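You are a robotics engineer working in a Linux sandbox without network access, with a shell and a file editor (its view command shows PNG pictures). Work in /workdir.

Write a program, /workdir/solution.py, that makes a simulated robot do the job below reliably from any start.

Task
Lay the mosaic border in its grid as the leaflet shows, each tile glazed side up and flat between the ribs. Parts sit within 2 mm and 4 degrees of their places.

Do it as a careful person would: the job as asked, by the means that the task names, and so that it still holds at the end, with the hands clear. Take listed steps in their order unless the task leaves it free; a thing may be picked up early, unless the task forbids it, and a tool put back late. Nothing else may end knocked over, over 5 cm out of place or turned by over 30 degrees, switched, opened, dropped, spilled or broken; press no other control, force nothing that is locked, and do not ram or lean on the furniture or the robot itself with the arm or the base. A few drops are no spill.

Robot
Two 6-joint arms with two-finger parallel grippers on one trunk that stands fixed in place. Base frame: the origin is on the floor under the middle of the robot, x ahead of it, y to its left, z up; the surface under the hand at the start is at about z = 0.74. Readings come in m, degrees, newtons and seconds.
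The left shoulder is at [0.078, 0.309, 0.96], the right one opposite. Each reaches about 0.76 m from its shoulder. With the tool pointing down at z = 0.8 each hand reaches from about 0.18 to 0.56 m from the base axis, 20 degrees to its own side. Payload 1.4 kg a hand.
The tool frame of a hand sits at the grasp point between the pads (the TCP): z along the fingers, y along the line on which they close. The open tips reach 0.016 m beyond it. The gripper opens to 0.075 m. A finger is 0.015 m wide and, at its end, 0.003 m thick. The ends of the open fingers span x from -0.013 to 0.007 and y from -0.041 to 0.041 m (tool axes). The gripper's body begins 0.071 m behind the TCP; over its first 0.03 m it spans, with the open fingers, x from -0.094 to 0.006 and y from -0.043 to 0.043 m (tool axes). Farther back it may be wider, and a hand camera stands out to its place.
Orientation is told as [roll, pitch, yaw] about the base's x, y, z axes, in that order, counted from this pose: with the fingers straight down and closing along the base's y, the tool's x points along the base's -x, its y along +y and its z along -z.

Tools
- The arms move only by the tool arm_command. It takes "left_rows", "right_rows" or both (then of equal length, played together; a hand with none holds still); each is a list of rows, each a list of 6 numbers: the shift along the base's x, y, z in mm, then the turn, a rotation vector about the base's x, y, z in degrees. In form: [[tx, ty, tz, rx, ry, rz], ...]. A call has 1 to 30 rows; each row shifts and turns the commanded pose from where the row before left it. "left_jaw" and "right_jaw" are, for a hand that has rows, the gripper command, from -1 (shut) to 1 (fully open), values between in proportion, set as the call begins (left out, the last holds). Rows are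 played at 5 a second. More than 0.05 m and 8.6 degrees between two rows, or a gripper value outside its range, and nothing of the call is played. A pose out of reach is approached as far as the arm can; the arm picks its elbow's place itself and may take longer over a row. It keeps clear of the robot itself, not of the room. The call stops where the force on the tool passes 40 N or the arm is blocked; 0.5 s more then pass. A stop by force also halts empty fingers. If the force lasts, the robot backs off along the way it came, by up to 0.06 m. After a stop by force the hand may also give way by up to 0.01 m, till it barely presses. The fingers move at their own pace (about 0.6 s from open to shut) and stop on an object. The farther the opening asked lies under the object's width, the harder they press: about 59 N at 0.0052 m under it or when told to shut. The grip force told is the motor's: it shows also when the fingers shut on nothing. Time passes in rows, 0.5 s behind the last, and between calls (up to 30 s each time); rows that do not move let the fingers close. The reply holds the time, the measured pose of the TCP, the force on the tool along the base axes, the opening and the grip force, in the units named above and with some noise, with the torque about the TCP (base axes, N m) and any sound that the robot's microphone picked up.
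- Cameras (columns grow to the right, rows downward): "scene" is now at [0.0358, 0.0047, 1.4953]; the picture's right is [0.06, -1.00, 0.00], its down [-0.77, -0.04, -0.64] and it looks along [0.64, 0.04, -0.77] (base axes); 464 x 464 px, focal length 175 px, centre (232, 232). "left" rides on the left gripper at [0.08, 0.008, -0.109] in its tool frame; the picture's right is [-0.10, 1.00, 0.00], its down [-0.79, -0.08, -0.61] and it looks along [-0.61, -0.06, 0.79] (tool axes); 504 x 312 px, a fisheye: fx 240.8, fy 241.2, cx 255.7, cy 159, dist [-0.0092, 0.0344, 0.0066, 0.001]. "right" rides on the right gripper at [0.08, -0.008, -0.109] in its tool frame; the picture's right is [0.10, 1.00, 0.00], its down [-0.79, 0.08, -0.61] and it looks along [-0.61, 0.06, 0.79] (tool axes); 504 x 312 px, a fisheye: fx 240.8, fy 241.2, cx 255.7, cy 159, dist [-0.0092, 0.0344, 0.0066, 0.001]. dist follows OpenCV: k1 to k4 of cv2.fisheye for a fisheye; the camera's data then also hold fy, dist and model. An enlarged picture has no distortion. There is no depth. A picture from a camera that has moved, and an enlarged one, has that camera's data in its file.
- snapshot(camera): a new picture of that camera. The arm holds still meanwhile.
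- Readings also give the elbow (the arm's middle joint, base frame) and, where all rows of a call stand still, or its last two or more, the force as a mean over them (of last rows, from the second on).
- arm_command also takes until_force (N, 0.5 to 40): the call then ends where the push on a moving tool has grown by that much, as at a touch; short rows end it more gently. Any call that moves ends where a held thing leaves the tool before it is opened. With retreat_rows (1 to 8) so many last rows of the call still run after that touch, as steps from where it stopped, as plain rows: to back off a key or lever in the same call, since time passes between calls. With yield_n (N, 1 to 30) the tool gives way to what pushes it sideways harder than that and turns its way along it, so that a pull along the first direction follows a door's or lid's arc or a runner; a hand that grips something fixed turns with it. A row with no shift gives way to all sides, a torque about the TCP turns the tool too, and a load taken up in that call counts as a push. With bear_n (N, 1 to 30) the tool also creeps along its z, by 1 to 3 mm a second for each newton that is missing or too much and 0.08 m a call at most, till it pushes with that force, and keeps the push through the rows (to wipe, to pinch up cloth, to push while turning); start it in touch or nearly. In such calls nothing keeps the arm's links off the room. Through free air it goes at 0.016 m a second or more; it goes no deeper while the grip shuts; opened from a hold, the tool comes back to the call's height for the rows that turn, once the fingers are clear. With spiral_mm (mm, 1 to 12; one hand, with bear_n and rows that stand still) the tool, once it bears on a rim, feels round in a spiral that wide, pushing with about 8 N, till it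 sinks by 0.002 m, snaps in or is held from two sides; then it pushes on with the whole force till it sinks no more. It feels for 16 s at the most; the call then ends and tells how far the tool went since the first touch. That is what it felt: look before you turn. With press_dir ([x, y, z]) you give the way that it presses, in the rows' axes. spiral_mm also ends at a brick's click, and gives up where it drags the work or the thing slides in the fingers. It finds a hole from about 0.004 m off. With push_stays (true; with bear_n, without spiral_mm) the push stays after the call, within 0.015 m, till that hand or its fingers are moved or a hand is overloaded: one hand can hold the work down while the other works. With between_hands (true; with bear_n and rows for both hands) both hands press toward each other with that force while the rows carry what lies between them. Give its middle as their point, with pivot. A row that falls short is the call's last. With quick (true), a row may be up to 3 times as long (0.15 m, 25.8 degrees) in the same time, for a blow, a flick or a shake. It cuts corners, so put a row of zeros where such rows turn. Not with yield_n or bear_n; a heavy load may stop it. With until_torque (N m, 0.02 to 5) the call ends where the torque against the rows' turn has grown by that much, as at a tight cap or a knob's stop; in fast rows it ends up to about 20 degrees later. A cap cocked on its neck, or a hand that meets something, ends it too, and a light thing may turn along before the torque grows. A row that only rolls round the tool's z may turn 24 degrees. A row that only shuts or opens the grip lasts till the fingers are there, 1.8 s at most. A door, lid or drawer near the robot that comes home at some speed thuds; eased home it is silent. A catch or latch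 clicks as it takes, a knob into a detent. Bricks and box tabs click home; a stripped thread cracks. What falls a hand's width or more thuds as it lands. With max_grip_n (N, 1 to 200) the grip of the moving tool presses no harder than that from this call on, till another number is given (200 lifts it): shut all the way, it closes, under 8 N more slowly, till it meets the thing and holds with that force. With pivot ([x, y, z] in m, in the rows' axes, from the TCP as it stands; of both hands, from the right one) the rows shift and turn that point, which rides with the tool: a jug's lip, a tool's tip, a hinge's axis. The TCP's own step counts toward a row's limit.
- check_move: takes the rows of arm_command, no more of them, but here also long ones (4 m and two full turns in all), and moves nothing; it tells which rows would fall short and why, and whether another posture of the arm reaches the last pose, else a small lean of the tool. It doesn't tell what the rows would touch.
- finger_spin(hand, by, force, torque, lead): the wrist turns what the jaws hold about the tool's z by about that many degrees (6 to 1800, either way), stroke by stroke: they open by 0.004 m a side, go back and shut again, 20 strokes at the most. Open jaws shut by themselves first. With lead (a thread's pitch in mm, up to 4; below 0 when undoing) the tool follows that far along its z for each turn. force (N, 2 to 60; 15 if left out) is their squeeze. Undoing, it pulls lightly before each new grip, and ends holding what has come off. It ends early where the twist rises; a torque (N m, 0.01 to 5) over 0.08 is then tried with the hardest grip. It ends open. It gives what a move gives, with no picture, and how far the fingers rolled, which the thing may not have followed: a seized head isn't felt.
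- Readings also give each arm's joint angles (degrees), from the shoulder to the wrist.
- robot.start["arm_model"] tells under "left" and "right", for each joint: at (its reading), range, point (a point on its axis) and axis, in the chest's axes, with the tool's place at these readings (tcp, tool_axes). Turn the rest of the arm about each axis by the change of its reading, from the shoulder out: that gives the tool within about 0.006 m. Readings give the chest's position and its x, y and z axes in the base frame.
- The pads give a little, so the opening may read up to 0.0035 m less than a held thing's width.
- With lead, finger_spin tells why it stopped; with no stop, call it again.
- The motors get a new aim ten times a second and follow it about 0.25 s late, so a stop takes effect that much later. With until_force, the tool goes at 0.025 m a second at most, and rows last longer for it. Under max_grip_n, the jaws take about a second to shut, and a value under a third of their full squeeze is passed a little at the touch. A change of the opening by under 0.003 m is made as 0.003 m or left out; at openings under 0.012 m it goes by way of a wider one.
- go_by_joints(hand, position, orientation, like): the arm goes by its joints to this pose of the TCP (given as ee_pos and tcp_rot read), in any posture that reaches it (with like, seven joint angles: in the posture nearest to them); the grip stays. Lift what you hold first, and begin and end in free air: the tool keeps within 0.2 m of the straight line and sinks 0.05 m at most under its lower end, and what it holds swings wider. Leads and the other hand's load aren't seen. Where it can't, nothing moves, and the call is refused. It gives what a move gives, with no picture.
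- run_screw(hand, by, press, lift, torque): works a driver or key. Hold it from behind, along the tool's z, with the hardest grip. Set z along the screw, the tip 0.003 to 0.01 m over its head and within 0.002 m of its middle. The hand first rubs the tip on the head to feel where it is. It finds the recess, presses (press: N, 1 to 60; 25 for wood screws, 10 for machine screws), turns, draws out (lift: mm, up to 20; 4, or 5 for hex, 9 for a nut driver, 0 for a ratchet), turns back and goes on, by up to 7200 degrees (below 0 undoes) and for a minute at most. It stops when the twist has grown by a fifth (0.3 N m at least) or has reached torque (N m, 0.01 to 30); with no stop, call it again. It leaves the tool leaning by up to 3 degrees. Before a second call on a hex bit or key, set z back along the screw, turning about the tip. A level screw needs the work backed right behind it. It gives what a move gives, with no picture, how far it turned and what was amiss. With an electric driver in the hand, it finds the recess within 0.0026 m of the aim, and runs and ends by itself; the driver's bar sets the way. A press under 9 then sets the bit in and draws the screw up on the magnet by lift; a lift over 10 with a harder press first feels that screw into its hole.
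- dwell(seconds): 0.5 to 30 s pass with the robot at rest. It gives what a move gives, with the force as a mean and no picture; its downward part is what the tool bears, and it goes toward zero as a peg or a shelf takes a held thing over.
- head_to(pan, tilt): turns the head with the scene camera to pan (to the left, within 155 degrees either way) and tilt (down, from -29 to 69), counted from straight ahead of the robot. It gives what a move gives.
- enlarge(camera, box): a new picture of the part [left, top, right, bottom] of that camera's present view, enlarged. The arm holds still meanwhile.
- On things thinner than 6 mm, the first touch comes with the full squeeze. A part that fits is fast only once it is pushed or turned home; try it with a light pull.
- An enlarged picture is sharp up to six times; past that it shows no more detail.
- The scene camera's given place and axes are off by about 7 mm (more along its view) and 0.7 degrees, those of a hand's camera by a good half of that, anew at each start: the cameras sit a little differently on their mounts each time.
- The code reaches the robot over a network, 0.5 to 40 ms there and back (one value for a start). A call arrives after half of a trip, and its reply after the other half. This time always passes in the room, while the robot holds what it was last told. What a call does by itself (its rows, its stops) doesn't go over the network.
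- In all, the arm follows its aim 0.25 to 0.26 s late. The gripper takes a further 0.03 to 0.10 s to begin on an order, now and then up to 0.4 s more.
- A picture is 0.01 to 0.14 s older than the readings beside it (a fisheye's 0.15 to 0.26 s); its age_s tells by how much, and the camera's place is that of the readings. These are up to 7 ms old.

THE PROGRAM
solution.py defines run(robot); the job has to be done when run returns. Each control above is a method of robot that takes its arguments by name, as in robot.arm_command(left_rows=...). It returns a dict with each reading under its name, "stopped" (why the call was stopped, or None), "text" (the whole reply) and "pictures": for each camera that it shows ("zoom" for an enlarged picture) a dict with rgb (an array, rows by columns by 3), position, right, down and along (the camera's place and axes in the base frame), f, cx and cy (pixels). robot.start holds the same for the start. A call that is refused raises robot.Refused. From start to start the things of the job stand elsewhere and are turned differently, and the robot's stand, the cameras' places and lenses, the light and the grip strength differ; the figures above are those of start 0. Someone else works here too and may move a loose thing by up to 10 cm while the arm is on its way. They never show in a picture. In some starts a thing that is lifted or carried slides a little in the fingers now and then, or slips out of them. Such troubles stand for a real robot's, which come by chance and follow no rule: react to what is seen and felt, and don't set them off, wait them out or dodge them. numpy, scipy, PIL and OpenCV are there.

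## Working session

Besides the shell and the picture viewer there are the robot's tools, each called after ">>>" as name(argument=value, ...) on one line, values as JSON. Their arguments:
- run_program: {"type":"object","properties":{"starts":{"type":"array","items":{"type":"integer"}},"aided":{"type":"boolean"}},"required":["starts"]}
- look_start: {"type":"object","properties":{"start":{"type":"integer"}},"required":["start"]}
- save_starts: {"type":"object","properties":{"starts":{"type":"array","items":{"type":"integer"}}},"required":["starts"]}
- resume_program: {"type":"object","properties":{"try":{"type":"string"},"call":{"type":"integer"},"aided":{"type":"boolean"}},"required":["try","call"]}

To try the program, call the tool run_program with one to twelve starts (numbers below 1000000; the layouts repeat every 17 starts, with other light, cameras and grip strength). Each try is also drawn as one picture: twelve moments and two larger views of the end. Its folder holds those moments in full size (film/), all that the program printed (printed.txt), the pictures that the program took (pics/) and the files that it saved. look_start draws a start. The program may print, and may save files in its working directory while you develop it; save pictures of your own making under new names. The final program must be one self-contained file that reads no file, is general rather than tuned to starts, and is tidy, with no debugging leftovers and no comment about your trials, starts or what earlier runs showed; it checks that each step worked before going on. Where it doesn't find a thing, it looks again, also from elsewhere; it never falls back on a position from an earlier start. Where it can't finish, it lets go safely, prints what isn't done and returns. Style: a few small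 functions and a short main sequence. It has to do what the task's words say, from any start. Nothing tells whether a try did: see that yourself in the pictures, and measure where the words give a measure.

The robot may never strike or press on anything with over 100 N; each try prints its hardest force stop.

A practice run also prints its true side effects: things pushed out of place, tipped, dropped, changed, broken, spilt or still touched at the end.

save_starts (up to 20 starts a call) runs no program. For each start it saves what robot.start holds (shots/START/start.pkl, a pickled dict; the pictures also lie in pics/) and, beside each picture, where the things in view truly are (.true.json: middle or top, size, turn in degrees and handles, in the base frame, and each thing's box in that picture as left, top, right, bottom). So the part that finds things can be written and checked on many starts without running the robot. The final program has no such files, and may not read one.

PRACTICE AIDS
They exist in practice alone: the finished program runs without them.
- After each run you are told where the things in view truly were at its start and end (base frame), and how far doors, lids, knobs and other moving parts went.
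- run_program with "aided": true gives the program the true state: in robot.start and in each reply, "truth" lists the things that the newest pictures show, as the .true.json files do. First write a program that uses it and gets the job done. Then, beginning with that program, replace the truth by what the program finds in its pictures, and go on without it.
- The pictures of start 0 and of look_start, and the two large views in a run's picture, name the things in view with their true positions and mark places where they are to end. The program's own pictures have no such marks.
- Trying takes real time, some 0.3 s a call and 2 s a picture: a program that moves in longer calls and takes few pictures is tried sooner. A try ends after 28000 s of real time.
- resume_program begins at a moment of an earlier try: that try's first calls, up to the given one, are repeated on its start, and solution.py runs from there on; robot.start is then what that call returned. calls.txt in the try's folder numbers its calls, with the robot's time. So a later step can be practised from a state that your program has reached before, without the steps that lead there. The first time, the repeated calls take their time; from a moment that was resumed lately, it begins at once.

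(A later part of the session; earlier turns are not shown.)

```bash
cd /workdir/dev; ls; wc -l p*.py; cat p1_core.py p2_find.py
```

```text
Ts7.pkl
base.py
cl.py
cl2.py
cols.pkl
data.py
debug.py
ds.py
e1.py
e10.py
e2.py
e3.py
e4.py
e5.py
e6.py
e7.py
e8.py
e9.py
gfit.py
gridfits.pkl
gridfits2.pkl
gridfits3.pkl
gridfits4.pkl
h.py
kin.py
logger.py
mk.sh
mont.py
nodebug.py
off.py
old
ov.py
ovz.py
p1_core.py
p2_find.py
p3_bench.py
p4_plan.py
p5_act.py
probe1.py
rec.py
recs.py
replay.py
sab1.py
sab2.py
sab3.py
sm.sh
st.py
t1.py
t10.py
t11.py
t12.py
t13.py
t14.py
t15.py
t16.py
t17.py
t18.py
t19.py
t2.py
t20.py
t21.py
t22.py
t23.py
t23b.py
t24.py
t25.py
t26.py
t27.py
t28.py
t29.py
t3.py
t30.py
t31.py
t32.py
t33.py
t4.py
t40.py
t41.py
t42.py
t43.py
t5.py
t50.py
t51.py
t52.py
t53.py
t54.py
t55.py
t56.py
t57.py
t58.py
t59.py
t6.py
t60.py
t61.py
t62.py
t63.py
t64.py
t65.py
t66.py
t67.py
t68.py
t69.py
t7.py
t70.py
t71.py
t72.py
t73.py
t74.py
t8.py
t9.py
  540 p1_core.py
   83 p2_find.py
  263 p3_bench.py
   66 p4_plan.py
  234 p5_act.py
   17 probe1.py
 1203 total
"""Lay the mosaic border in its grid, as the leaflet shows.

Lengths are in mm, angles in degrees, and poses are 4 x 4 matrices. The hand
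cameras do the measuring: they learn each arm's error from the grid's ribs and
then guide every pick and every placement.
"""
from collections import Counter, namedtuple
from dataclasses import dataclass, replace
from itertools import product

import cv2
import numpy as np
from scipy.ndimage import map_coordinates
from scipy.optimize import least_squares
from scipy.spatial.transform import Rotation

inv = np.linalg.inv
UP = np.array([0.0, 0.0, 1.0])

# The kit. The grid's frame lies in the middle of its ribs, on the cells' floor.
PITCH = 51.0
RIB_SECTION = np.array([(-0.9, 0), (-0.9, 3.3), (-0.5, 4.6), (0.5, 4.6), (0.9, 3.3), (0.9, 0)])
RIB_HEIGHT = 4.6
STRIPE_MIDDLE, STRIPE_SIZE = np.array([-61, 0, 0.2]), np.array([10, 120, 0])
PLATE_MIDDLE, PLATE_SIZE = (-3.4, 0, -5), np.array([129.6, 332, 10])
ROWS = {PITCH / 2: (2, 1, 2, 1, 2, 1, 2, 1), -PITCH / 2: (2, 2, 1, 2, 1, 2, 2)}  # widths in half pitches
SIZES = {'narrow': np.array([48, 22.5, 10]), 'square': np.array([48, 48, 10])}
ROUNDING, OUTLINE = 1.0, 0.7  # the edges' radius, and how much of it shows the glaze's colour
GLAZES = {'red': 8, 'brown': 21, 'yellow': 34, 'green': 51}  # hues; the fifth glaze is black
PLATE_GREY = 90  # each camera's colours are scaled to show the plate in this grey


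# ---------------------------------------------------------------- geometry

def pose(place=(0, 0, 0), yaw=0.0, lean=0.0):
    """A frame at place, turned about the vertical; lean swings its lower end forward."""
    T = np.eye(4)
    T[:3, :3] = Rotation.from_euler('yz', [-lean, yaw], degrees=True).as_matrix()
    T[:3, 3] = place
    return T


def twist(x):
    """The pose (or poses) given by a shift and a rotation vector."""
    x = np.asarray(x, float)
    T = np.zeros(x.shape[:-1] + (4, 4))
    T[..., :3, :3] = Rotation.from_rotvec(x[..., 3:], degrees=True).as_matrix()
    T[..., :3, 3], T[..., 3, 3] = x[..., :3], 1
    return T


def untwist(T):
    return np.r_[T[:3, 3], Rotation.from_matrix(T[:3, :3]).as_rotvec(degrees=True)]


def gap(A, B):
    """The shift and turn from A to B, along the outer axes."""
    return np.r_[B[:3, 3] - A[:3, 3], Rotation.from_matrix(B[:3, :3] @ A[:3, :3].T).as_rotvec(degrees=True)]


def moved(T, x):
    """T after a shift and a turn about its own origin, along the outer axes."""
    M = twist(np.r_[x, np.zeros(6 - len(x))])
    M[:3, :3], M[:3, 3] = M[:3, :3] @ T[:3, :3], M[:3, 3] + T[:3, 3]
    return M


def apply(T, points):
    return np.asarray(points) @ T[..., :3, :3].swapaxes(-1, -2) + (T[..., None, :3, 3] if T.ndim > 2 else T[:3, 3])


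def heading(T):
    return np.degrees(np.arctan2(-T[0, 1], T[1, 1]))


def slant(T):
    return np.degrees(np.arccos(min(1, T[2, 2])))


def level(T, height=None):
    """T made level, and put at this height if one is given."""
    return pose((*T[:2, 3], T[2, 3] if height is None else height), heading(T))


def apart(A, B):
    return np.linalg.norm(A[:2, 3] - B[:2, 3])


def unit(v):
    return v / (np.linalg.norm(v, axis=-1, keepdims=True) + 1e-12)


def corners(size):
    return np.array([(x, y, z) for x in (-.5, .5) for y in (-.5, .5) for z in (-.5, .5)]) * size


def clearance(points, boxes):
    """The least distance from any of the points to any of the boxes."""
    return min(np.linalg.norm(np.maximum(abs(apply(inv(box), points)) - size / 2, 0), axis=1).min() for box, size in boxes)


def hidden_by(box, size, eye, points):
    """Which points a box (or each of several) hides from the eye."""
    eye, points = apply(inv(box), [eye]), apply(inv(box), points)
    ray = points - eye + 1e-9
    a, b = (-size / 2 - eye) / ray, (size / 2 - eye) / ray
    enter, leave = np.minimum(a, b).max(-1), np.maximum(a, b).min(-1)
    return (enter < leave) & (enter < 1) & (leave > 0)


def lattice(x, y, count):
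    """Level points that fill a rectangle with these half sides."""
    return np.array(list(product(np.linspace(-x, x, count), np.linspace(-y, y, count), [0])))


def evolve(score, spread, widths, count):
    """The best of many random tries within spread. Each round scatters the best ones by that share of it."""
    rng = np.random.default_rng(0)
    tries = rng.normal(size=(count, len(spread))) * spread
    for width in widths:
        best = tries[np.argsort(-score(tries, width))[:count // 40]]
        tries = best[rng.integers(len(best), size=count)] + rng.normal(size=tries.shape) * spread * width
        tries[:len(best)] = best
    return best[0]


def grid_cells():
    """Each cell's shape and the pose of a tile seated in it, in the leaflet's order."""
    cells = []
    for x, widths in ROWS.items():
        for width, end in zip(widths, np.cumsum(widths)):
            y = (6 - end + width / 2) * PITCH / 2
            cells.append(('narrow' if width == 1 else 'square', pose((x, y, 5))))
    return cells


CELLS = grid_cells()


# ---------------------------------------------------------------- edge models
# An edge model gives, for an eye in the thing's frame, rows of: a point on a
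# visible edge (3), the edge's direction (3), the way to its brighter side if
# that is known (3), and a weight.

def edge_rows(points, along, bright=(0, 0, 0), weight=1.0):
    count = len(points)
    return np.c_[points, np.broadcast_to(along, (count, 3)), np.broadcast_to(bright, (count, 3)),
                 np.broadcast_to(weight, count)]


def box_edges(size, eye, step=2.0):
    """The outline of a dark box with a light underside, and the gleam along its near upper edges."""
    rows, axes = [], np.eye(3)
    for k in range(3):
        i, j = (k + 1) % 3, (k + 2) % 3
        run = np.linspace(-1, 1, max(2, int(size[k] / step) - 2))[:, None] * (size[k] / 2 - 3) * axes[k]
        for a in (-axes[i], axes[i]):
            for b in (-axes[j], axes[j]):
                core = (a + b) * (size / 2 - ROUNDING)
                sight = unit((eye - core) * (1 - axes[k]))
                out = np.cross(axes[k], sight)
                facing = sorted((sight @ a, sight @ b))
                if facing[0] > 0.25 and core[2] > 0:
                    gleam = core + ROUNDING * unit(sight + 0.6 * UP) + run
                    rows += [edge_rows(gleam + 0.35 * way, axes[k], -way, 0.25) for way in (out, -out)]
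                elif facing[0] <= 0.25 < facing[1]:
                    out = out * np.sign(out @ (a + b))
                    rows.append(edge_rows(core + OUTLINE * out + run, axes[k], out * (core[2] < 0)))
    return np.concatenate(rows)


def top_edges(size, eye):
    """The rim of a tile's top at a grazing look, where the top shines brighter than the near side."""
    rows = []
    for k, side in product((0, 1), (-1, 1)):
        out, along = side * np.eye(3)[k], np.eye(3)[1 - k]
        run = np.linspace(-1, 1, 16)[:, None] * (size[1 - k] / 2 - 2.5) * along
        near = (eye - out * size / 2) @ out > 60
        rows.append(edge_rows((out + UP) * (size / 2 - ROUNDING + OUTLINE) + run, along, UP * near, 0.2 if k else 1))
    return np.concatenate(rows)


def rib_lines(step=3.0):
    """Points along the foot of all ribs, away from their crossings, and the ribs' directions."""
    crossings = {x: (6 - np.r_[0, np.cumsum(widths)]) * PITCH / 2 for x, widths in ROWS.items()}
    lines = [(x + dx, y, 0, 1, 0, 0) for x, ys in crossings.items() for y in ys for dx in np.arange(-18, 21, step)]
    for x in (-PITCH, 0, PITCH):
        near = np.concatenate([ys for row, ys in crossings.items() if abs(row - x) < PITCH])
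        lines += [(x, y, 0, 0, 1, 0) for y in np.arange(-150, 151, step) if abs(near - y).min() > 4]
    return np.array(lines)[:, :3], np.array(lines)[:, 3:]


RIB_POINTS, RIB_WAYS = rib_lines()


def grid_edges(eye):
    """The outlines of the light ribs, of the dark plate and of its stripe."""
    across = np.cross(RIB_WAYS, UP)
    section = RIB_POINTS[:, None] + across[:, None] * RIB_SECTION[:, :1] + UP * RIB_SECTION[:, 1:]
    slope = ((section - eye) * across[:, None]).sum(2) / (eye[2] - section[..., 2])
    rows = []
    for outermost, inward in ((slope.argmin(1), across), (slope.argmax(1), -across)):
        points = section[np.arange(len(section)), outermost]
        crisp = (points[:, 2] > 0) | (abs(slope[:, 0]) < 0.3)
        rows.append(edge_rows(points, RIB_WAYS, inward)[crisp])
    plate = box_edges(PLATE_SIZE + 0.6, eye - PLATE_MIDDLE, step=5)
    plate = plate[(plate[:, 9] == 1) & (plate[:, 5] == 0)]
    outward = plate[:, :3] * (1 - plate[:, 3:6]) * (1, 1, 0)
    rows.append(edge_rows(plate[:, :3] + PLATE_MIDDLE, plate[:, 3:6], unit(outward), 0.3))
    for along, across, count, weight in (((0, 1, 0), (1, 0, 0), 30, 1), ((1, 0, 0), (0, 1, 0), 5, 3)):
        run = np.linspace(-0.35, 0.35, count)[:, None] * along
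        rows += [edge_rows(STRIPE_MIDDLE + STRIPE_SIZE * (run + np.multiply(across, side)), along, weight=weight)
                 for side in (-0.5, 0.5)]
    return np.concatenate(rows)


# ---------------------------------------------------------------- pictures

class View:
    """An enlarged (pinhole) picture. Poses given to its methods are in the hand's frame."""

    def __init__(self, picture, mount, fingers, gains=1):
        self.rgb = (picture['rgb'] * gains).astype(np.float32)
        self.tone = np.sqrt(cv2.GaussianBlur(self.rgb, (0, 0), 0.8) + 8)
        self.f, self.centre = picture['f'], np.array([picture['cx'], picture['cy']]) - 0.5
        self.eye, self.to_camera = mount[:3, 3], inv(mount)
        self.free = np.zeros(self.rgb.shape[:2], np.uint8)
        self.free[4:-4, 4:-4] = 1
        for hull in fingers:
            cv2.fillConvexPoly(self.free, cv2.convexHull(self.pixels(np.eye(4), hull).round().astype(np.int32)), 0)

    def pixels(self, T, points):
        seen = apply(self.to_camera @ T, points)
        return seen[..., :2] / np.maximum(seen[..., 2:], 5) * self.f + self.centre

    @staticmethod
    def at(image, pixels):
        """The image's values at pixels given in an array of any shape; zero outside of it."""
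        where = [pixels[..., 1], pixels[..., 0]]
        if image.ndim == 2:
            return map_coordinates(image, where, order=1)
        return np.stack([map_coordinates(image[..., c], where, order=1) for c in range(image.shape[2])], -1)

    def overhead(self, plane, step=2, extent=280):
        """The picture redrawn on the x-y plane of a pose: the points, their tones, and which of them show."""
        points = np.mgrid[-extent:extent:step, -extent:extent:step, :1].transpose(3, 1, 2, 0)[0].astype(float)
        pixels = self.pixels(plane, points)
        return points, self.at(self.tone, pixels), self.at(self.free, pixels) > 0

    def colours(self, T, points):
        return self.at(self.rgb, self.pixels(T, points))

    def fingertip(self, guess):
        """The pixel of a fingertip near guess: the middle of the topmost sharp outline there."""
        scale, (u, v) = self.scale(np.eye(4), [guess]), self.pixels(np.eye(4), guess)
        red = np.log(cv2.GaussianBlur(self.rgb[..., 0], (0, 0), 1.5) + 10)
        rows, columns = np.indices(red.shape)
        sharpness = np.hypot(*np.gradient(red)) * (abs(columns - u) < 11 * scale) * (abs(rows - v) < 14 * scale)
        sharp = sharpness > 0.45 * np.percentile(sharpness[sharpness > 0], 99)
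        weight = sharpness * sharp * np.clip(rows[sharp].min() + 1.2 * scale - rows, 0, 1)
        return np.array([np.average(columns, weights=weight), np.average(rows, weights=weight)])

    def edges(self, T, model, screens=()):
        """The model's edges that show at T, with their pixels and normals there."""
        rows = model(apply(inv(T), self.eye))
        shown = self.at(self.free, self.pixels(T, rows[:, :3])) > 0
        for box, size in screens:
            shown &= ~hidden_by(box, size, self.eye, apply(T, rows[:, :3]))
        rows = rows[shown]
        spot = self.pixels(T, rows[:, :3])
        normal = unit(self.pixels(T, rows[:, :3] + rows[:, 3:6]) - spot)[:, ::-1] * (-1, 1)
        flip = ((self.pixels(T, rows[:, :3] + rows[:, 6:9]) - spot) * normal).sum(1) < 0
        return rows, spot, np.where(flip[:, None], -normal, normal)

    def scale(self, T, points):
        """Pixels per mm at these points."""
        return self.f / max(30, np.median(apply(self.to_camera @ T, points)[:, 2]))

    def edge_energy(self, blur):
        """Per pixel, the direction of edges (as a tensor) with their strength levelled, blurred."""
        dx, dy = (cv2.Sobel(self.tone, cv2.CV_32F, *order) / 8 for order in ((1, 0), (0, 1)))
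        xx, xy, yy = (cv2.GaussianBlur(v.sum(2), (0, 0), 1) for v in (dx * dx, dx * dy, dy * dy))
        tensor = np.dstack([xx - yy, 2 * xy]) * (self.free / (xx + yy + 0.02))[..., None]
        return cv2.GaussianBlur(tensor, (0, 0), max(blur, 0.5))

    def search(self, T, model, spread, screens=()):
        """The pose near T, within spread (its own axes), whose edges best follow the picture's."""
        rows, _, _ = self.edges(T, model, screens)
        if len(rows) < 12:
            return T
        rows, extent = rows[::1 + len(rows) // 150], max(spread[:2])

        def score(tries, width):
            poses = T @ twist(tries)
            spot = self.pixels(poses, rows[:, :3])
            way = unit(self.pixels(poses, rows[:, :3] + rows[:, 3:6]) - spot)
            energy = self.at(self.edge_energy(width * extent * self.scale(T, rows[:, :3])), spot)
            follows = energy[..., 0] * (way[..., 1] ** 2 - way[..., 0] ** 2) - energy[..., 1] * 2 * way.prod(-1)
            total = follows @ rows[:, 9]
            return total / max(total.max(), 1e-6) - 0.004 * ((tries / spread) ** 2).sum(1)

        return T @ twist(evolve(score, spread, np.geomspace(max(extent / 3, 0.8), 0.4, 5) / extent, 1500))

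    def find_edges(self, rows, spot, normal, reach):
        """How far along its normal each edge lies, within reach pixels, and how clear it is."""
        steps = np.arange(-reach - 1.5, reach + 1.6, 0.5)
< truncated lines 425-463 >
...----------------------------------------------------------- arms

# The hand's frame lies between the fingertips, at their corner on the camera's
# side. With the fingers straight down at no yaw, its axes are the base's.
HAND_IN_TOOL = twist((7, 0, 16, 0, 180, 0))
FINGER = np.array([(-0.5, -0.6, -0.5), (11, -0.6, -0.5), (-0.5, 3.5, -0.5), (11, 3.5, -0.5), (-0.5, 11, 25),
                   (38, -0.6, 25), (-0.5, -0.6, 25)])
KNUCKLE = np.array([(-0.5, -0.6, 25), (-0.5, 11, 25), (38, -0.6, 25), (-2, 38, 62), (-2, -0.6, 62), (100, -0.6, 62),
                    (100, 38, 62)])
BODY = corners(np.array([104, 150, 30])) + (50, 0, 96)
TIP_MARK = np.array([0.0, 1.6, 1.55])
MAX_OPENING = 75.0
CAMERA_BACK, TRUNK_FRONT = (-87, 0, 150), 178.0
# What may be amiss with an arm: its joints' zeros, their give under load, the hand's seat and the base's place.
ERROR_SPREAD = np.r_[4, 1, 1, 3, 3, 3, [0.15] * 6, [0.7] * 3, [0.4] * 3, [20] * 3]
PLAY = np.array([1.0, 1.0, 1.0, 0.2, 0.2, 0.2])


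class Arm:
    """One arm with its camera. Poses are true ones, as far as its error has been learnt."""

    def __init__(self, robot, side):
        self.robot, self.side, self.sign = robot, side, 1 if side == 'left' else -1
        model, self.camera = robot.start['arm_model'][side], robot.start['pictures'][side]
        self.used = [i for i, axis in enumerate(model['axis']) if any(axis)]
        self.zero, self.limits, axes, points = (np.array(model[key])[self.used] for key in ('at', 'range', 'axis', 'point'))
        self.note(robot.start)
        self.axes, self.rest = unit(axes), self.read
        self.points = (points - model['tcp'] + robot.start[side + '_ee_pos']) * 1000
        self.command = self.read
        seen_from = np.eye(4)
        seen_from[:3, :3] = Rotation.from_matrix(np.c_[self.camera['right'], self.camera['down'], self.camera['along']]).as_matrix()
        seen_from[:3, 3] = np.multiply(self.camera['position'], 1000)
        self.mount, self.gains = inv(self.read) @ seen_from, np.ones(3)
        self.error, self.doubt = np.zeros(len(ERROR_SPREAD)), np.diag(ERROR_SPREAD ** 2)

    def note(self, reply):
        tool = pose(np.multiply(reply[self.side + '_ee_pos'], 1000))
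        tool[:3, :3] = Rotation.from_euler('xyz', reply[self.side + '_tcp_rot'], degrees=True).as_matrix() * (-1, 1, -1)
        self.read = tool @ HAND_IN_TOOL
        self.angles = np.array(reply[self.side + '_joint angles'])[self.used]
        self.opening = reply[self.side + '_gripper_width'] * 1000
        self.push = reply[self.side + '_wrist_force'][2]

    def chain(self, angles):
        """The hand's pose as the motors reckon it at these angles, and its Jacobian."""
        turns = twist(np.c_[np.zeros((6, 3)), self.axes * (angles - self.zero)[:, None]])
        T, axes, points = np.eye(4), [], []
        for turn, axis, point in zip(turns, self.axes, self.points):
            axes.append(T[:3, :3] @ axis)
            points.append(apply(T, point))
            turn[:3, 3] = point - turn[:3, :3] @ point
            T = T @ turn
        T = T @ self.rest
        return T, np.c_[np.radians(np.cross(axes, T[:3, 3] - points)), axes].T

    def true_chain(self, angles, error=None):
        error = self.error if error is None else error
        jacobian = self.chain(angles)[1]
        T = self.chain(angles + error[:6] + error[6:12] * jacobian[2])[0]
        return pose(error[18:]) @ T @ twist(error[12:18]), jacobian

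    def solve(self, target, chain=None, start=(0, 45, 80, 45, 90, 0)):
        """The joint angles for a pose, or None if it is out of reach."""
        angles = np.array(start, float)
        for _ in range(25):
            T, jacobian = (chain or self.true_chain)(angles)
            miss = gap(T, target)
            if abs(miss).max() < 0.01:
                return angles
            step = np.linalg.solve(jacobian.T @ jacobian + 1e-4 * np.eye(6), jacobian.T @ miss)
            angles = np.clip(angles + step / max(1, abs(step).max() / 25), *self.limits.T)
        return None

    def reaches(self, target, elbow=38):
        """Whether the pose is reached with the elbow still bent this far, all joints off their stops and the trunk clear."""
        solutions = (self.solve(moved(target, (0, 0, height))) for height in (40, 0))
        return all(q is not None and q[2] > elbow and (abs(q[:, None] - self.limits) > 6).all()
                   and apply(self.chain(q)[0], CAMERA_BACK)[0] > TRUNK_FRONT for q in solutions)

    def where(self, error=None):
        angles = self.solve(self.read, self.chain, self.angles)
        return self.true_chain(self.angles if angles is None else angles, error)[0]

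    def outlook(self):
        """How the hand's true pose depends on the error, and the covariance that results."""
        here = self.where()
        slope = np.array([gap(here, self.where(self.error + 0.01 * e)) for e in np.eye(len(self.error))]).T * 100
        return slope, slope @ self.doubt @ slope.T + np.diag(PLAY ** 2)

    def learn(self, seen):
        """Improve the error from a true pose of the hand."""
        before = self.error
        for _ in range(2):
            slope, covariance = self.outlook()
            gain = self.doubt @ slope.T @ inv(covariance)
            self.error = before + gain @ (gap(self.where(), seen) + slope @ (self.error - before))
        self.doubt = self.doubt - gain @ slope @ self.doubt

    def follow(self, path, speed=30, turn=6, rest=1, **options):
        """Command the hand through poses as the motors reckon them; speed and turn are per row."""
        rows, tool = [], inv(HAND_IN_TOOL)
        for point in path:
            step = gap(self.command @ tool, point @ tool)
            count = int(max(np.linalg.norm(step[:3]) / speed, np.linalg.norm(step[3:]) / turn)) + 1
            rows += [(step / count).tolist()] * count
            self.command = point
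        rows += [[0.0] * 6] * rest
        for i in range(0, len(rows), 30):
            reply = self.robot.arm_command(**{self.side + '_rows': rows[i:i + 30]}, **options)
            self.note(reply)
            if reply['stopped'] or (path and 'out of reach' in reply['text']):
                self.command = self.read
                raise Trouble(reply['stopped'] or f'the {self.side} arm fell short')

    def aim(self, target):
        angles = self.solve(target)
        if angles is None:
            raise Trouble(f'a pose is out of the {self.side} arm\'s reach')
        return angles

    def go(self, *targets, **options):
        self.follow([self.chain(self.aim(target))[0] for target in targets], **options)

    def shift(self, step, **options):
        self.follow([moved(self.command, step)], **options)

    def jaws(self, opening, **options):
        self.follow([], rest=4, **{self.side + '_jaw': float(np.clip(2 * opening / MAX_OPENING - 1, -1, 1))}, **options)

    def settle(self, target, lift=10):
        """Come down on a pose with every joint running the same way as each time before."""
        low, high = self.aim(target), self.aim(moved(target, (0, 0, lift)))
        back = high - 0.8 * np.where(abs(low - high) > 0.05, np.sign(low - high), 1)
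        self.follow([self.chain(angles)[0] for angles in (high, back, back, high, low)], speed=6, rest=2)

    def touch_down(self, firmness=4.5):
        """Lower the hand until it rests on something: it then lags behind its command and pushes a few newtons."""
        def resistance():
            return self.read[2, 3] - self.command[2, 3] + self.push / 2

        free = resistance()
        for step in (6, 3, 3, 3, 3, 3, 3, 3, 3):
            self.shift((0, 0, -step), speed=2, rest=2)
            DEBUG and print('   touch', resistance() - free, self.push)
            if resistance() - free > firmness:
                return
        raise Trouble(f'the {self.side} hand felt nothing under it')

    def steer(self, target, measure, tolerance, hover):
        """Bring the hand to the pose that measure() gives in the hand's frame; it is expected near target."""
        landings = 0
        for _ in range(12):
            self.settle(moved(target, (0, 0, hover)))
            here = self.where()
            miss = gap(here, here @ measure()) + (0, 0, hover, 0, 0, 0)
            DEBUG and print('   steer', hover, miss)
            if not hover and (abs(miss) < np.multiply(tolerance, 0.85 + 0.15 * landings)).all():
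                return
            landings += not hover
            target = moved(target, miss * (0.6 if landings > 1 else 1))
            hover *= abs(miss).max() > 5
        raise Trouble(f'the {self.side} hand did not come to rest where it should')

    def find_fingers(self):
        """Correct the camera's seat from the fingertips, seen at two openings. Tells whether they agreed."""
        sightings = []
        for opening in (30, 70):
            self.jaws(opening)
            view = self.look((0, 0, 0), 22)
            marks = (TIP_MARK + (0, self.opening / 2, 0)) * [(1, 1, 1), (1, -1, 1)]
            sightings.append((view, marks, np.array([view.fingertip(mark) for mark in marks])))

        def miss(x):
            return np.r_[np.ravel([view.pixels(twist(x), marks) - seen for view, marks, seen in sightings]), x[3:] / 2]

        best = least_squares(miss, np.zeros(6))
        DEBUG and print(self.side, best.x, abs(best.fun).max())
        if abs(best.fun).max() < 1.2:
            self.mount = inv(twist(best.x)) @ self.mount
        return abs(best.fun).max() < 1.2

    def look(self, point, half_angle):
        """An enlarged picture round a point given in the hand's frame."""
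        x, y, z = apply(inv(self.mount), point)
        off_axis = np.hypot(x, y) + 1e-9
        middle = self.camera['f'] * np.arctan2(off_axis, z) * np.array([x, y]) / off_axis + (self.camera['cx'], self.camera['cy'])
        half = self.camera['f'] * np.radians(half_angle)
        middle = np.clip(middle, half, np.array(self.camera['rgb'].shape[1::-1]) - half)
        reply = self.robot.enlarge(camera=self.side, box=np.r_[middle - half, middle + half].tolist())
        fingers = [(hull + (0, self.opening / 2, 0)) * (1, side, 1) for hull in (FINGER, KNUCKLE) for side in (-1, 1)]
        return View(reply['pictures']['zoom'], self.mount, fingers + [BODY], self.gains)


class Trouble(Exception):
    """A step did not work."""


# ---------------------------------------------------------------- finding things

def grid_guesses(view, plane):
    """Poses of the grid that a blue stripe on this plane would stand for."""
    points, tone, shown = view.overhead(plane, extent=400)
    blue = np.log((tone[..., 2] + 1) / (tone[..., 0] + 1))
    count, labels = cv2.connectedComponents((shown & (blue > np.percentile(blue[shown], 99.9) - 0.25)).astype(np.uint8))
    for label in range(1, count):
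        blob = points[labels == label]
        if len(blob) > 100:
            spreads, axes = np.linalg.eigh(np.cov(blob[:, :2].T))
            if 0.7 < np.sqrt(12 * spreads[1]) / STRIPE_SIZE[1] < 1.3:
                yaw = np.degrees(np.arctan(-axes[0, 1] / axes[1, 1]))
                yield plane @ pose(blob.mean(0), yaw) @ pose(-STRIPE_MIDDLE)


def tile_guesses(view, plane, step=2):
    """Shapes and poses of tile-sized patches on this plane that stand out on all sides, and how clearly, best first."""
    points, tone, shown = view.overhead(plane, step, 200)
    tone = np.log(tone + 1)
    coloured = cv2.blur(tone[..., :2].max(2) - tone[..., 2], (7, 7)) > 0.3
    offsets = np.mgrid[-48:49:step, -48:49:step, :1].transpose(3, 1, 2, 0)[0]
    scores, kinds = [], [(shape, yaw) for shape, turn in (('narrow', 180), ('square', 90)) for yaw in range(0, turn, 6)]

    def weigh(image, kernel):
        return cv2.filter2D(image.astype(np.float32), -1, kernel * 1.0, borderType=cv2.BORDER_CONSTANT)

    for shape, yaw in kinds:
        local = apply(pose(yaw=-yaw), offsets)[..., :2]
        beyond, contrasts = abs(local) - SIZES[shape][:2] / 2, []
        for k, sign in ((0, 1), (0, -1), (1, 1), (1, -1)):
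            side = (beyond[..., 1 - k] < -1) & (sign * local[..., k] > 0)
            outer, inner = side & (abs(beyond[..., k] - 7) < 3), side & (abs(beyond[..., k] + 4) < 4)
            rise = weigh(tone, outer / outer.sum() - inner / inner.sum())
            # A glaze is vivid, or else darker than what lies round it.
            contrasts.append((abs(rise[..., 2]) + 3 * rise.std(2)) * np.where(coloured | (rise.mean(2) > 0), 1, -1))
        scores.append(0.4 * np.min(contrasts, 0) + 0.6 * np.mean(contrasts, 0))
    best = np.max(scores, 0) * (cv2.distanceTransform(shown.astype(np.uint8), cv2.DIST_L2, 5) * step > 36)
    while best.max() > 0.27:
        peak = np.unravel_index(best.argmax(), best.shape)
        shape, yaw = kinds[np.argmax([score[peak] for score in scores])]
        yield shape, plane @ pose(points[peak], yaw), best.max()
        best[np.linalg.norm(points - points[peak], axis=2) < 30] = 0


def patch(size):
    """Points spread over the middle of a tile's top."""
    return (lattice(0.3, 0.25, 7) + UP / 2) * size


def glazes(colours):
    """The name of the glaze for each colour; it is empty for a grey as light as the plate's."""
    red, green, blue = np.transpose(colours)
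    hue = np.degrees(np.arctan2(green - blue, red - blue))
    vivid = np.array(list(GLAZES))[abs(np.subtract.outer(hue, list(GLAZES.values()))).argmin(-1)]
    dull = np.where(np.maximum(green, blue) < 0.75 * PLATE_GREY, 'black', '')
    return np.where(blue < 0.63 * np.maximum(red, green), vivid, dull)


def glaze(samples):
    return str(glazes(np.median(samples, 0)))


def read_pattern(view):
    """The cells' colours in the leaflet's plan of the mosaic, or None if no such plan is clearly seen."""
    rgb = cv2.GaussianBlur(view.rgb, (0, 0), 0.8)
    paper = cv2.GaussianBlur(cv2.morphologyEx(rgb[..., 2], cv2.MORPH_CLOSE, np.ones((91, 91))), (0, 0), 5) + 1
    rgb = rgb / paper[..., None]
    printed = cv2.morphologyEx((rgb.min(2) < 0.6).astype(np.uint8), cv2.MORPH_OPEN, np.ones((5, 5)))
    plate = (corners(PLATE_SIZE)[[0, 2, 6, 4]] + PLATE_MIDDLE)[:, :2].astype(np.float32)
    patches = [apply(cell, patch(SIZES[shape])) for shape, cell in CELLS] + [STRIPE_MIDDLE + patch(STRIPE_SIZE)]
    for outline in cv2.findContours(printed, cv2.RETR_LIST, cv2.CHAIN_APPROX_NONE)[0]:
        quad = cv2.approxPolyDP(cv2.convexHull(outline), 0.03 * cv2.arcLength(outline, True), True)[:, 0]
        if len(quad) == 4 and cv2.contourArea(quad) > 2500:
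            quad = quad[np.argsort(np.arctan2(*(quad - quad.mean(0)).T[::-1]))].astype(np.float32)
            pixels = cv2.perspectiveTransform(np.array(patches)[..., :2], cv2.getPerspectiveTransform(plate, quad))
            *cells, stripe = view.at(rgb, pixels)
            even = np.std(cells, 1).max(1).mean() < 0.045
            if even and np.median(stripe[:, 2] - 1.3 * stripe[:, 0]) > 0 and view.at(view.free, pixels).all():
                return [glaze(samples) for samples in cells]
    return None
```

```bash
cd /workdir/dev; cat p3_bench.py p4_plan.py
```

```text
# ---------------------------------------------------------------- the bench

TABLE_HEIGHT = 740.0
MAT_TOP, TABLE_TOP = -10.0, -19.0  # heights over the cells' floor
MAT_MIDDLE, MAT_SIZE = (42, 0, -14.5), np.array([236, 680, 9])
MAT_BACK = 160.0  # behind this the leaflet stands, whose print must not be taken for tiles
ROUND_THE_GRID = [(-40, 260), (40, 260), (120, 260), (120, 80), (120, -80), (120, -260), (40, -260), (-40, -260)]
EVERYWHERE = [(x, y) for x in range(-180, 151, 55) for y in range(-400, 401, 160)]


@dataclass(eq=False)
class Tile:
    kind: tuple  # its shape and colour
    pose: np.ndarray
    clarity: float = 1.0
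    stray: bool = False  # it lies aslant, on the grid or on another tile

    @property
    def size(self):
        return SIZES[self.kind[0]]

    def edges(self, eye):
        return box_edges(self.size, eye)

    def rim(self, eye):
        return top_edges(self.size, eye)


class Bench:
    """What is known of the grid and the tiles, and the two arms that take turns over them."""

    def __init__(self, robot):
        self.arms = [Arm(robot, side) for side in ('left', 'right')]
        self.out = list(self.arms)  # the arms that are not parked
        self.grid = self.mat = pose((450, 0, TABLE_HEIGHT - TABLE_TOP))
        self.grid_moved = False
        self.loose, self.laid, self.held = [], {}, None  # a held tile's pose is in the hand's frame

    def seat(self, cell):
        return self.grid @ CELLS[cell][1]

    def boxes(self, hand=np.eye(4)):
        """The loose and the laid tiles as boxes, in a hand's frame."""
        tiles = [(tile.pose, tile.size) for tile in self.loose]
        tiles += [(self.seat(cell), tile.size) for cell, tile in self.laid.items()]
        return [(inv(hand) @ place, size) for place, size in tiles]

    def obstacles(self, but=None):
        plate = self.grid @ pose(PLATE_MIDDLE + UP * RIB_HEIGHT / 2), PLATE_SIZE + UP * RIB_HEIGHT
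        return [plate] + [box for box in self.boxes() if but is None or apart(box[0], but.pose) > 0]

    def supports(self, but=None):
        table = self.mat @ pose(UP * (TABLE_TOP - 10)), np.array([2000, 2000, 20])
        return [table, (self.mat @ pose(MAT_MIDDLE), MAT_SIZE), *self.obstacles(but)]

    def resting(self, size, places):
        """The poses in which a tile comes to rest at these places (x, y, yaw), on whatever lies there."""
        flat, feet = twist(np.insert(places, [2, 2, 2], 0, axis=1)), lattice(*size[:2] / 2, 8)
        points = apply(flat, 0.93 * feet).reshape(-1, 3)
        ground = [(abs(apply(inv(box), points)) < extent / 2 + 1.5)[:, :2].all(1) * (box[2, 3] + extent[2] / 2)
                  for box, extent in self.supports()]
        slopes = lattice(0.6, 0.6, 13)
        heights = (np.max(ground, 0).reshape(len(flat), 1, -1) - slopes @ feet.T).max(2)
        pitch, roll, zero = np.degrees(np.arcsin(slopes[heights.argmin(1)])).T
        return flat @ twist(np.c_[zero, zero, heights.min(1) + size[2] / 2, roll, -pitch, zero])

    def room(self, points):
        """How far the points are from the grid and the tiles, seen from above."""
        return clearance(points, [(box, size + 60 * UP) for box, size in self.obstacles()])

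    def overlaps(self, tile):
        return self.room(apply(tile.pose, patch(tile.size) * (1.6, 1.9, 0))) == 0

    def rise(self, arm):
        """Lift a hand straight up, clear of all tiles; a tile is carried low. Returns that height."""
        height = self.grid[2, 3] + (32 if self.held and not self.held.stray else 45)
        climb = height - arm.where()[2, 3] + arm.read[2, 3] - arm.command[2, 3]
        if climb > 2:
            arm.shift(climb * UP, speed=12)
        return height

    def park(self, arm):
        self.rise(arm)
        arm.go(pose((280, arm.sign * 430, TABLE_HEIGHT + 160)))
        self.out.remove(arm)

    def travel(self, arm, target, **options):
        """Take an arm to a pose by a way above all tiles, with the other arm parked."""
        for other in [other for other in self.out if other is not arm]:
            self.park(other)
        self.out = [arm]
        arm.go(moved(target, UP * max(0, self.rise(arm) - target[2, 3])), target, **options)

    def reach(self, spot, distance, leans=range(0, 41, 5), yaws=(0, 35)):
        """The arm and the pose that point at a spot from this distance, with a lean early in the list; or two Nones."""
        ways = [(5 * rank + yaw / 2 + 12 * (arm not in self.out), arm, pose(spot, -arm.sign * yaw, lean) @ pose(UP * distance))
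                for rank, lean in enumerate(leans) for yaw in yaws for arm in self.arms]
        ways.sort(key=lambda way: way[0])
        return next(((arm, target) for _, arm, target in ways if arm.reaches(target)), (None, None))

    def look_at(self, spot, distance=143, half_angle=30, **options):
        """Look at a spot past the open fingers. Returns the arm and its view, or two Nones."""
        arm, target = self.reach(spot, distance, **options)
        if arm is None:
            return None, None
        self.travel(arm, target @ pose((-9, 0, 0)), rest=2)
        if arm.opening < 70:
            arm.jaws(MAX_OPENING)
        return arm, arm.look((0, 0, -distance), half_angle)

    def sight(self, arm, view, screens=()):
        """The hand's true pose, from the grid in its view."""
        hand = arm.where()
        grid, share = view.locate(grid_edges, inv(hand) @ self.grid, (4, 4, 4, 0.8, 0.8, 0.8), self.boxes(hand) + list(screens))
        DEBUG and print('   grid', gap(hand, self.grid @ inv(grid)), round(share, 2))
        if share < 0.55:
            self.grid_moved = True
            raise Trouble('the grid is not where it was')
        return self.grid @ inv(grid)

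    def find_grid(self, arm):
        """Look from several places until the grid shows. Returns its pose in the hand's frame, and that view."""
        for x, y, lean in ((370, 60, 10), (380, 200, 10), (340, -30, 20), (300, 120, 5)):
            self.travel(arm, pose((x, arm.sign * y, TABLE_HEIGHT + 205), 0, lean), rest=2)
            view, hand = arm.look((0, 0, 0), 36), arm.where()
            for guess in grid_guesses(view, inv(hand) @ level(hand, self.grid[2, 3])):
                laid = [(guess @ CELLS[cell][1], tile.size) for cell, tile in self.laid.items()]
                grid, share = view.locate(grid_edges, guess, (6, 6, 10, 3, 3, 3), laid)
                DEBUG and print('   found grid', untwist(hand @ grid), round(share, 2))
                if share > 0.68:
                    return grid, view
        raise Trouble('the grid was not found')

    def follow_grid(self):
        """Find the grid anew after it has been moved."""
        arm = self.out[0]
        grid, _ = self.find_grid(arm)
        self.grid, self.grid_moved = level(arm.where() @ grid, self.grid[2, 3]), False

    def calibrate(self, arm):
        """Learn how the arm's camera sits and sees colours, and how far the arm errs."""
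        for x, y in ((240, 380), (280, 300), (300, 470)):
            self.travel(arm, pose((x, arm.sign * y, TABLE_HEIGHT + 110)), rest=2)
            if arm.find_fingers():
                break
        grid, view = self.find_grid(arm)
        arm.gains = PLATE_GREY / np.median(view.colours(grid, [cell[:3, 3] * (1, 1, 0) for _, cell in CELLS]), 0)
        if arm is self.arms[0]:
            self.grid = self.mat = level(arm.where() @ grid, self.grid[2, 3])
        arm.learn(self.grid @ inv(grid))
        for x, y, z, yaw, lean in ((-25, 130, 110, -20, 10), (-25, 20, 70, 10, 30), (5, 120, 50, 0, 15)):
            target = self.grid @ pose((x, arm.sign * y, z), arm.sign * yaw, lean)
            if arm.reaches(target):
                self.travel(arm, target, rest=2)
                arm.learn(self.sight(arm, arm.look((-10, 0, 0), 30)))

    def read_leaflet(self):
        """The kind of tile that the leaflet behind the grid shows in each cell."""
        for distance in (220, 150):
            for y in (-60, 60, -180, 180):
                arm, view = self.look_at(apply(self.mat, (240, y, 50)), distance, 34, leans=range(45, 70, 5))
                colours = arm and read_pattern(view)
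                if colours:
                    return [(shape, colour) for (shape, _), colour in zip(CELLS, colours)]
        raise Trouble('the leaflet could not be read')

    def scan(self, spot, **options):
        """Look at a spot on the mat's plane. Gives what look like tiles there, and the view with its hand's pose."""
        arm, view = self.look_at(apply(self.mat, (*spot, MAT_TOP)), **options)
        if arm:
            hand = arm.where()
            for shape, guess, clarity in tile_guesses(view, inv(hand) @ self.mat @ pose((*spot, MAT_TOP + 5))):
                colour = glaze(view.colours(guess, patch(SIZES[shape])))
                if colour and (inv(self.mat) @ hand @ guess)[0, 3] < MAT_BACK:
                    yield Tile((shape, colour), hand @ guess, clarity), view, hand

    def survey(self):
        """Note the tiles that lie round the grid."""
        for spot in ROUND_THE_GRID:
            for tile, view, hand in self.scan(spot):
                rivals = [other for other in self.loose if apart(other.pose, tile.pose) < 34]
                if all(other.clarity < tile.clarity for other in rivals):
                    place, share = view.locate(tile.edges, inv(hand) @ tile.pose, (4, 4, 1.5, 0.3, 0.3, 6))
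                    DEBUG and print('   scan', tile.kind, untwist(hand @ place)[[0, 1, 2, 5]], round(tile.clarity, 2), round(share, 2))
                    if share > 0.75:
                        tile.pose = level(hand @ place)
                        self.loose = [other for other in self.loose if other not in rivals] + [tile]

    def unexplained(self, view, hand, colour, points):
        """Which of the points neither a finger nor a known tile of this colour hides, and which of those show that colour."""
        shown = view.at(view.free, view.pixels(inv(hand), points)) > 0
        for tile, (box, size) in zip([*self.loose, *self.laid.values()], self.boxes()):
            if tile.kind[1] == colour:
                shown &= ~hidden_by(box, size + 9, apply(hand, view.eye), points)
        return shown, shown & (glazes(view.colours(inv(hand), points)) == colour)

    def inspect(self, kinds, glimpse, eye):
        """Look closely where a tile was glimpsed from eye, lying on anything. If it is of one of these kinds, note it."""
        ray = (eye - glimpse.pose[:3, 3]) / (eye[2] - glimpse.pose[2, 3])
        spot = glimpse.pose[:3, 3] + 5 * ray
        arm, view = self.look_at(spot, 65, 26)
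        if arm is None:
            return
        hand = arm.where()
        eye = apply(hand, view.eye)
        points = spot + 0.3 * (spot - eye) + lattice(75, 55, 36)
        shown, glazed = self.unexplained(view, hand, glimpse.kind[1], points)

        def likeness(size, poses):
            covered = hidden_by(poses, size, eye, points) & shown
            return (covered & glazed).sum(-1) / ((covered | glazed).sum(-1) + 20)

        def likeliest(size):
            best = evolve(lambda tries, _: likeness(size, self.resting(size, tries + (*spot[:2], 0))),
                          (14, 14, 60), (0.3, 0.2, 0.1, 0), 800)
            return self.resting(size, [best + (*spot[:2], 0)])[0]

        guesses = [Tile(kind, likeliest(SIZES[kind[0]])) for kind in kinds]
        on_table = moved(glimpse.pose, (TABLE_TOP - MAT_TOP) * ray)  # there the hue may tell nothing
        if clearance([on_table[:3, 3]], self.supports()) > 1:
            guesses += [Tile(kind, on_table) for kind in kinds]
        fits = [(*view.locate(tile.edges, inv(hand) @ tile.pose, (4, 4, 3, 6, 6, 5)), tile) for tile in guesses]
        place, share, tile = max(fits, key=lambda fit: fit[1])
        tile.pose = hand @ place
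        tile.stray = slant(tile.pose) > 4 or self.overlaps(tile)
        covered = hidden_by(tile.pose, tile.size, eye, points)
        DEBUG and print('INSPECT', tile.kind, untwist(tile.pose), [round(float(f[1]), 2) for f in fits], round((covered & glazed).sum() / max(1, covered.sum()), 2), round(likeness(tile.size, tile.pose), 2), tile.stray, TRUTH(tile.pose))
        if share + 0.4 * likeness(tile.size, tile.pose) > 0.8 and (covered & glazed).sum() > 0.25 * covered.sum():
            self.loose.append(tile if tile.stray else replace(tile, pose=level(tile.pose)))

    def has(self, kind):
        return any(tile.kind == kind for tile in self.loose)

    def stock(self):
        return Counter(tile.kind for tile in [*self.loose, *self.laid.values()])

    def search(self, kinds):
        """Look round, from the hand outward and then from another side, until all tiles of these kinds are known."""
        surplus = self.stock() - Counter(kinds)  # some of these must have been mistaken
        self.loose = [tile for tile in self.loose if tile.kind not in surplus]
        near = apply(inv(self.mat), self.out[0].where()[:3, 3])[:2]
        spots = sorted([near] + EVERYWHERE, key=lambda spot: np.linalg.norm(np.subtract(spot, near) * (2, 1)))
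        for yaw, spot in product((0, 35), spots):
            if self.stock() >= Counter(kinds):
                return
            for tile, view, hand in self.scan(spot, yaws=[yaw]):
                missing = [kind for kind in Counter(kinds) - self.stock() if kind[1] == tile.kind[1]]
                _, glazed = self.unexplained(view, hand, tile.kind[1], apply(tile.pose, patch(tile.size)))
                DEBUG and print('   glimpse', tile.kind, untwist(tile.pose)[[0, 1, 5]], round(tile.clarity, 2), glazed.mean())
                if missing and glazed.mean() > 0.25:
                    self.inspect(missing, tile, apply(hand, view.eye))

    def review(self):
        """Look over the mosaic, and strike off the laid tiles whose cells do not show their colour."""
        for side in (-1, 1):
            arm, view = self.look_at(apply(self.grid, (0, 80 * side, 10)))
            for cell, tile in list(self.laid.items()):
                if arm and side * CELLS[cell][1][1, 3] >= 0:
                    DEBUG and print('   review', cell, tile.kind, np.median(view.colours(inv(arm.where()) @ self.seat(cell), patch(tile.size)), 0), glaze(view.colours(inv(arm.where()) @ self.seat(cell), patch(tile.size))))
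                    if glaze(view.colours(inv(arm.where()) @ self.seat(cell), patch(tile.size))) != tile.kind[1]:
                        del self.laid[cell]


# ---------------------------------------------------------------- planning

Hold = namedtuple('Hold', 'arm tile grip width play elbow')  # grip: the hand's pose in the tile's frame
LAYING_LEAN, FETCHING_LEAN = 25, 40
LAYING_ELBOWS, FETCHING_ELBOWS = (58, 48), (58, 48, 38)  # an arm is the steadier the more its elbow is bent


def finger_points(width, play):
    """Points of the room that the fingers' ends need to open and shut round a tile."""
    return np.array([(x, side * (width / 2 + y), z) for side in (-1, 1) for z in (0, 7, 14)
                     for x in np.linspace(0, 11 + z, 4) for y in np.linspace(1, play + 3.5 + 0.3 * z, 3)])


def holds(bench, tile, most_lean, elbows=FETCHING_ELBOWS):
    """The ways to take a tile clear of its neighbours, easiest first. The fingertips go as deep as they can."""
    obstacles = bench.supports(but=tile) if tile.stray else bench.obstacles(but=tile)
    ways = product(range(3, 10) if tile.stray else (10,), (7, 4), (0, 90, 180, 270), range(5, most_lean + 1, 5), elbows)
    for depth, play, turn, lean, elbow in sorted(ways, key=lambda way: way[3] - 5 * way[0] - 4 * way[1] - 1.7 * way[4]
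                                                 + abs(heading(tile.pose @ pose(yaw=way[2]))) / 4):
        lean -= np.degrees(np.arcsin((tile.pose @ pose(yaw=turn))[2, 0]))
        width, grip = tile.size[0 if turn % 180 else 1], pose(yaw=turn) @ pose((0.17 * lean - 7, 0, 5 - depth), 0, lean)
        hand = tile.pose @ grip
        upright = abs(heading(hand)) < 110 and slant(hand) < most_lean + 3
        if upright and clearance(apply(hand, finger_points(width, play)), obstacles) > 1.3:
            yield from (Hold(arm, tile, grip, width, play, elbow) for arm in bench.arms if arm.reaches(hand, elbow))


def direct(bench, tile, cell):
    """A hold with which one arm lays the tile in its cell with little lean, or None."""
    for hold in holds(bench, tile, LAYING_LEAN, LAYING_ELBOWS):
        over_cell = bench.seat(cell) @ pose(yaw=-heading(hold.grip)) @ hold.grip
        if hold.width == tile.size[1] and hold.arm.reaches(over_cell, hold.elbow):
            return hold
    return None


def table_places(bench, arm, grip):
    """Free places on the bare table, in front of the mat, where the arm can set down a tile held like this."""
    dip = max(0, slant(grip) - FETCHING_LEAN)  # the tile goes down far end first where the hand would lean too much
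    x, z = apply(bench.mat, (-124, 0, TABLE_TOP + 5 + 0.42 * dip))[[0, 2]]
    for y, yaw in product((60, -25, 145, -110, 230, -195), (0, -45, 45)):
        place = pose((x, arm.sign * y, z), yaw, -dip) @ pose(yaw=-heading(grip))
        free = bench.room([place[:3, 3]]) > 50
        if free and arm.reaches(place @ grip):
            yield place


def by_way_of_table(bench, tile, cell=None):
    """A hold and a place on the table for the tile, from where it can go straight to the cell if one is given; or None."""
    for hold in holds(bench, tile, FETCHING_LEAN):
        for place in table_places(bench, hold.arm, hold.grip):
            if cell is None or direct(bench, Tile(tile.kind, place), cell):
                return hold, place
    return None


def way_out(bench, tile):
    """A step by which a tile, struck off the loose ones, may be slid to where it can be gripped; or None."""
    for length, angle in product((12, 25, 40), range(0, 360, 45)):
        step = apply(pose(yaw=angle), (-length, 0, 0))
        shifted = replace(tile, pose=moved(tile.pose, step))
        if (tile.stray or not bench.overlaps(shifted)) and any(holds(bench, shifted, FETCHING_LEAN - 5)):
            return step
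    return None
```

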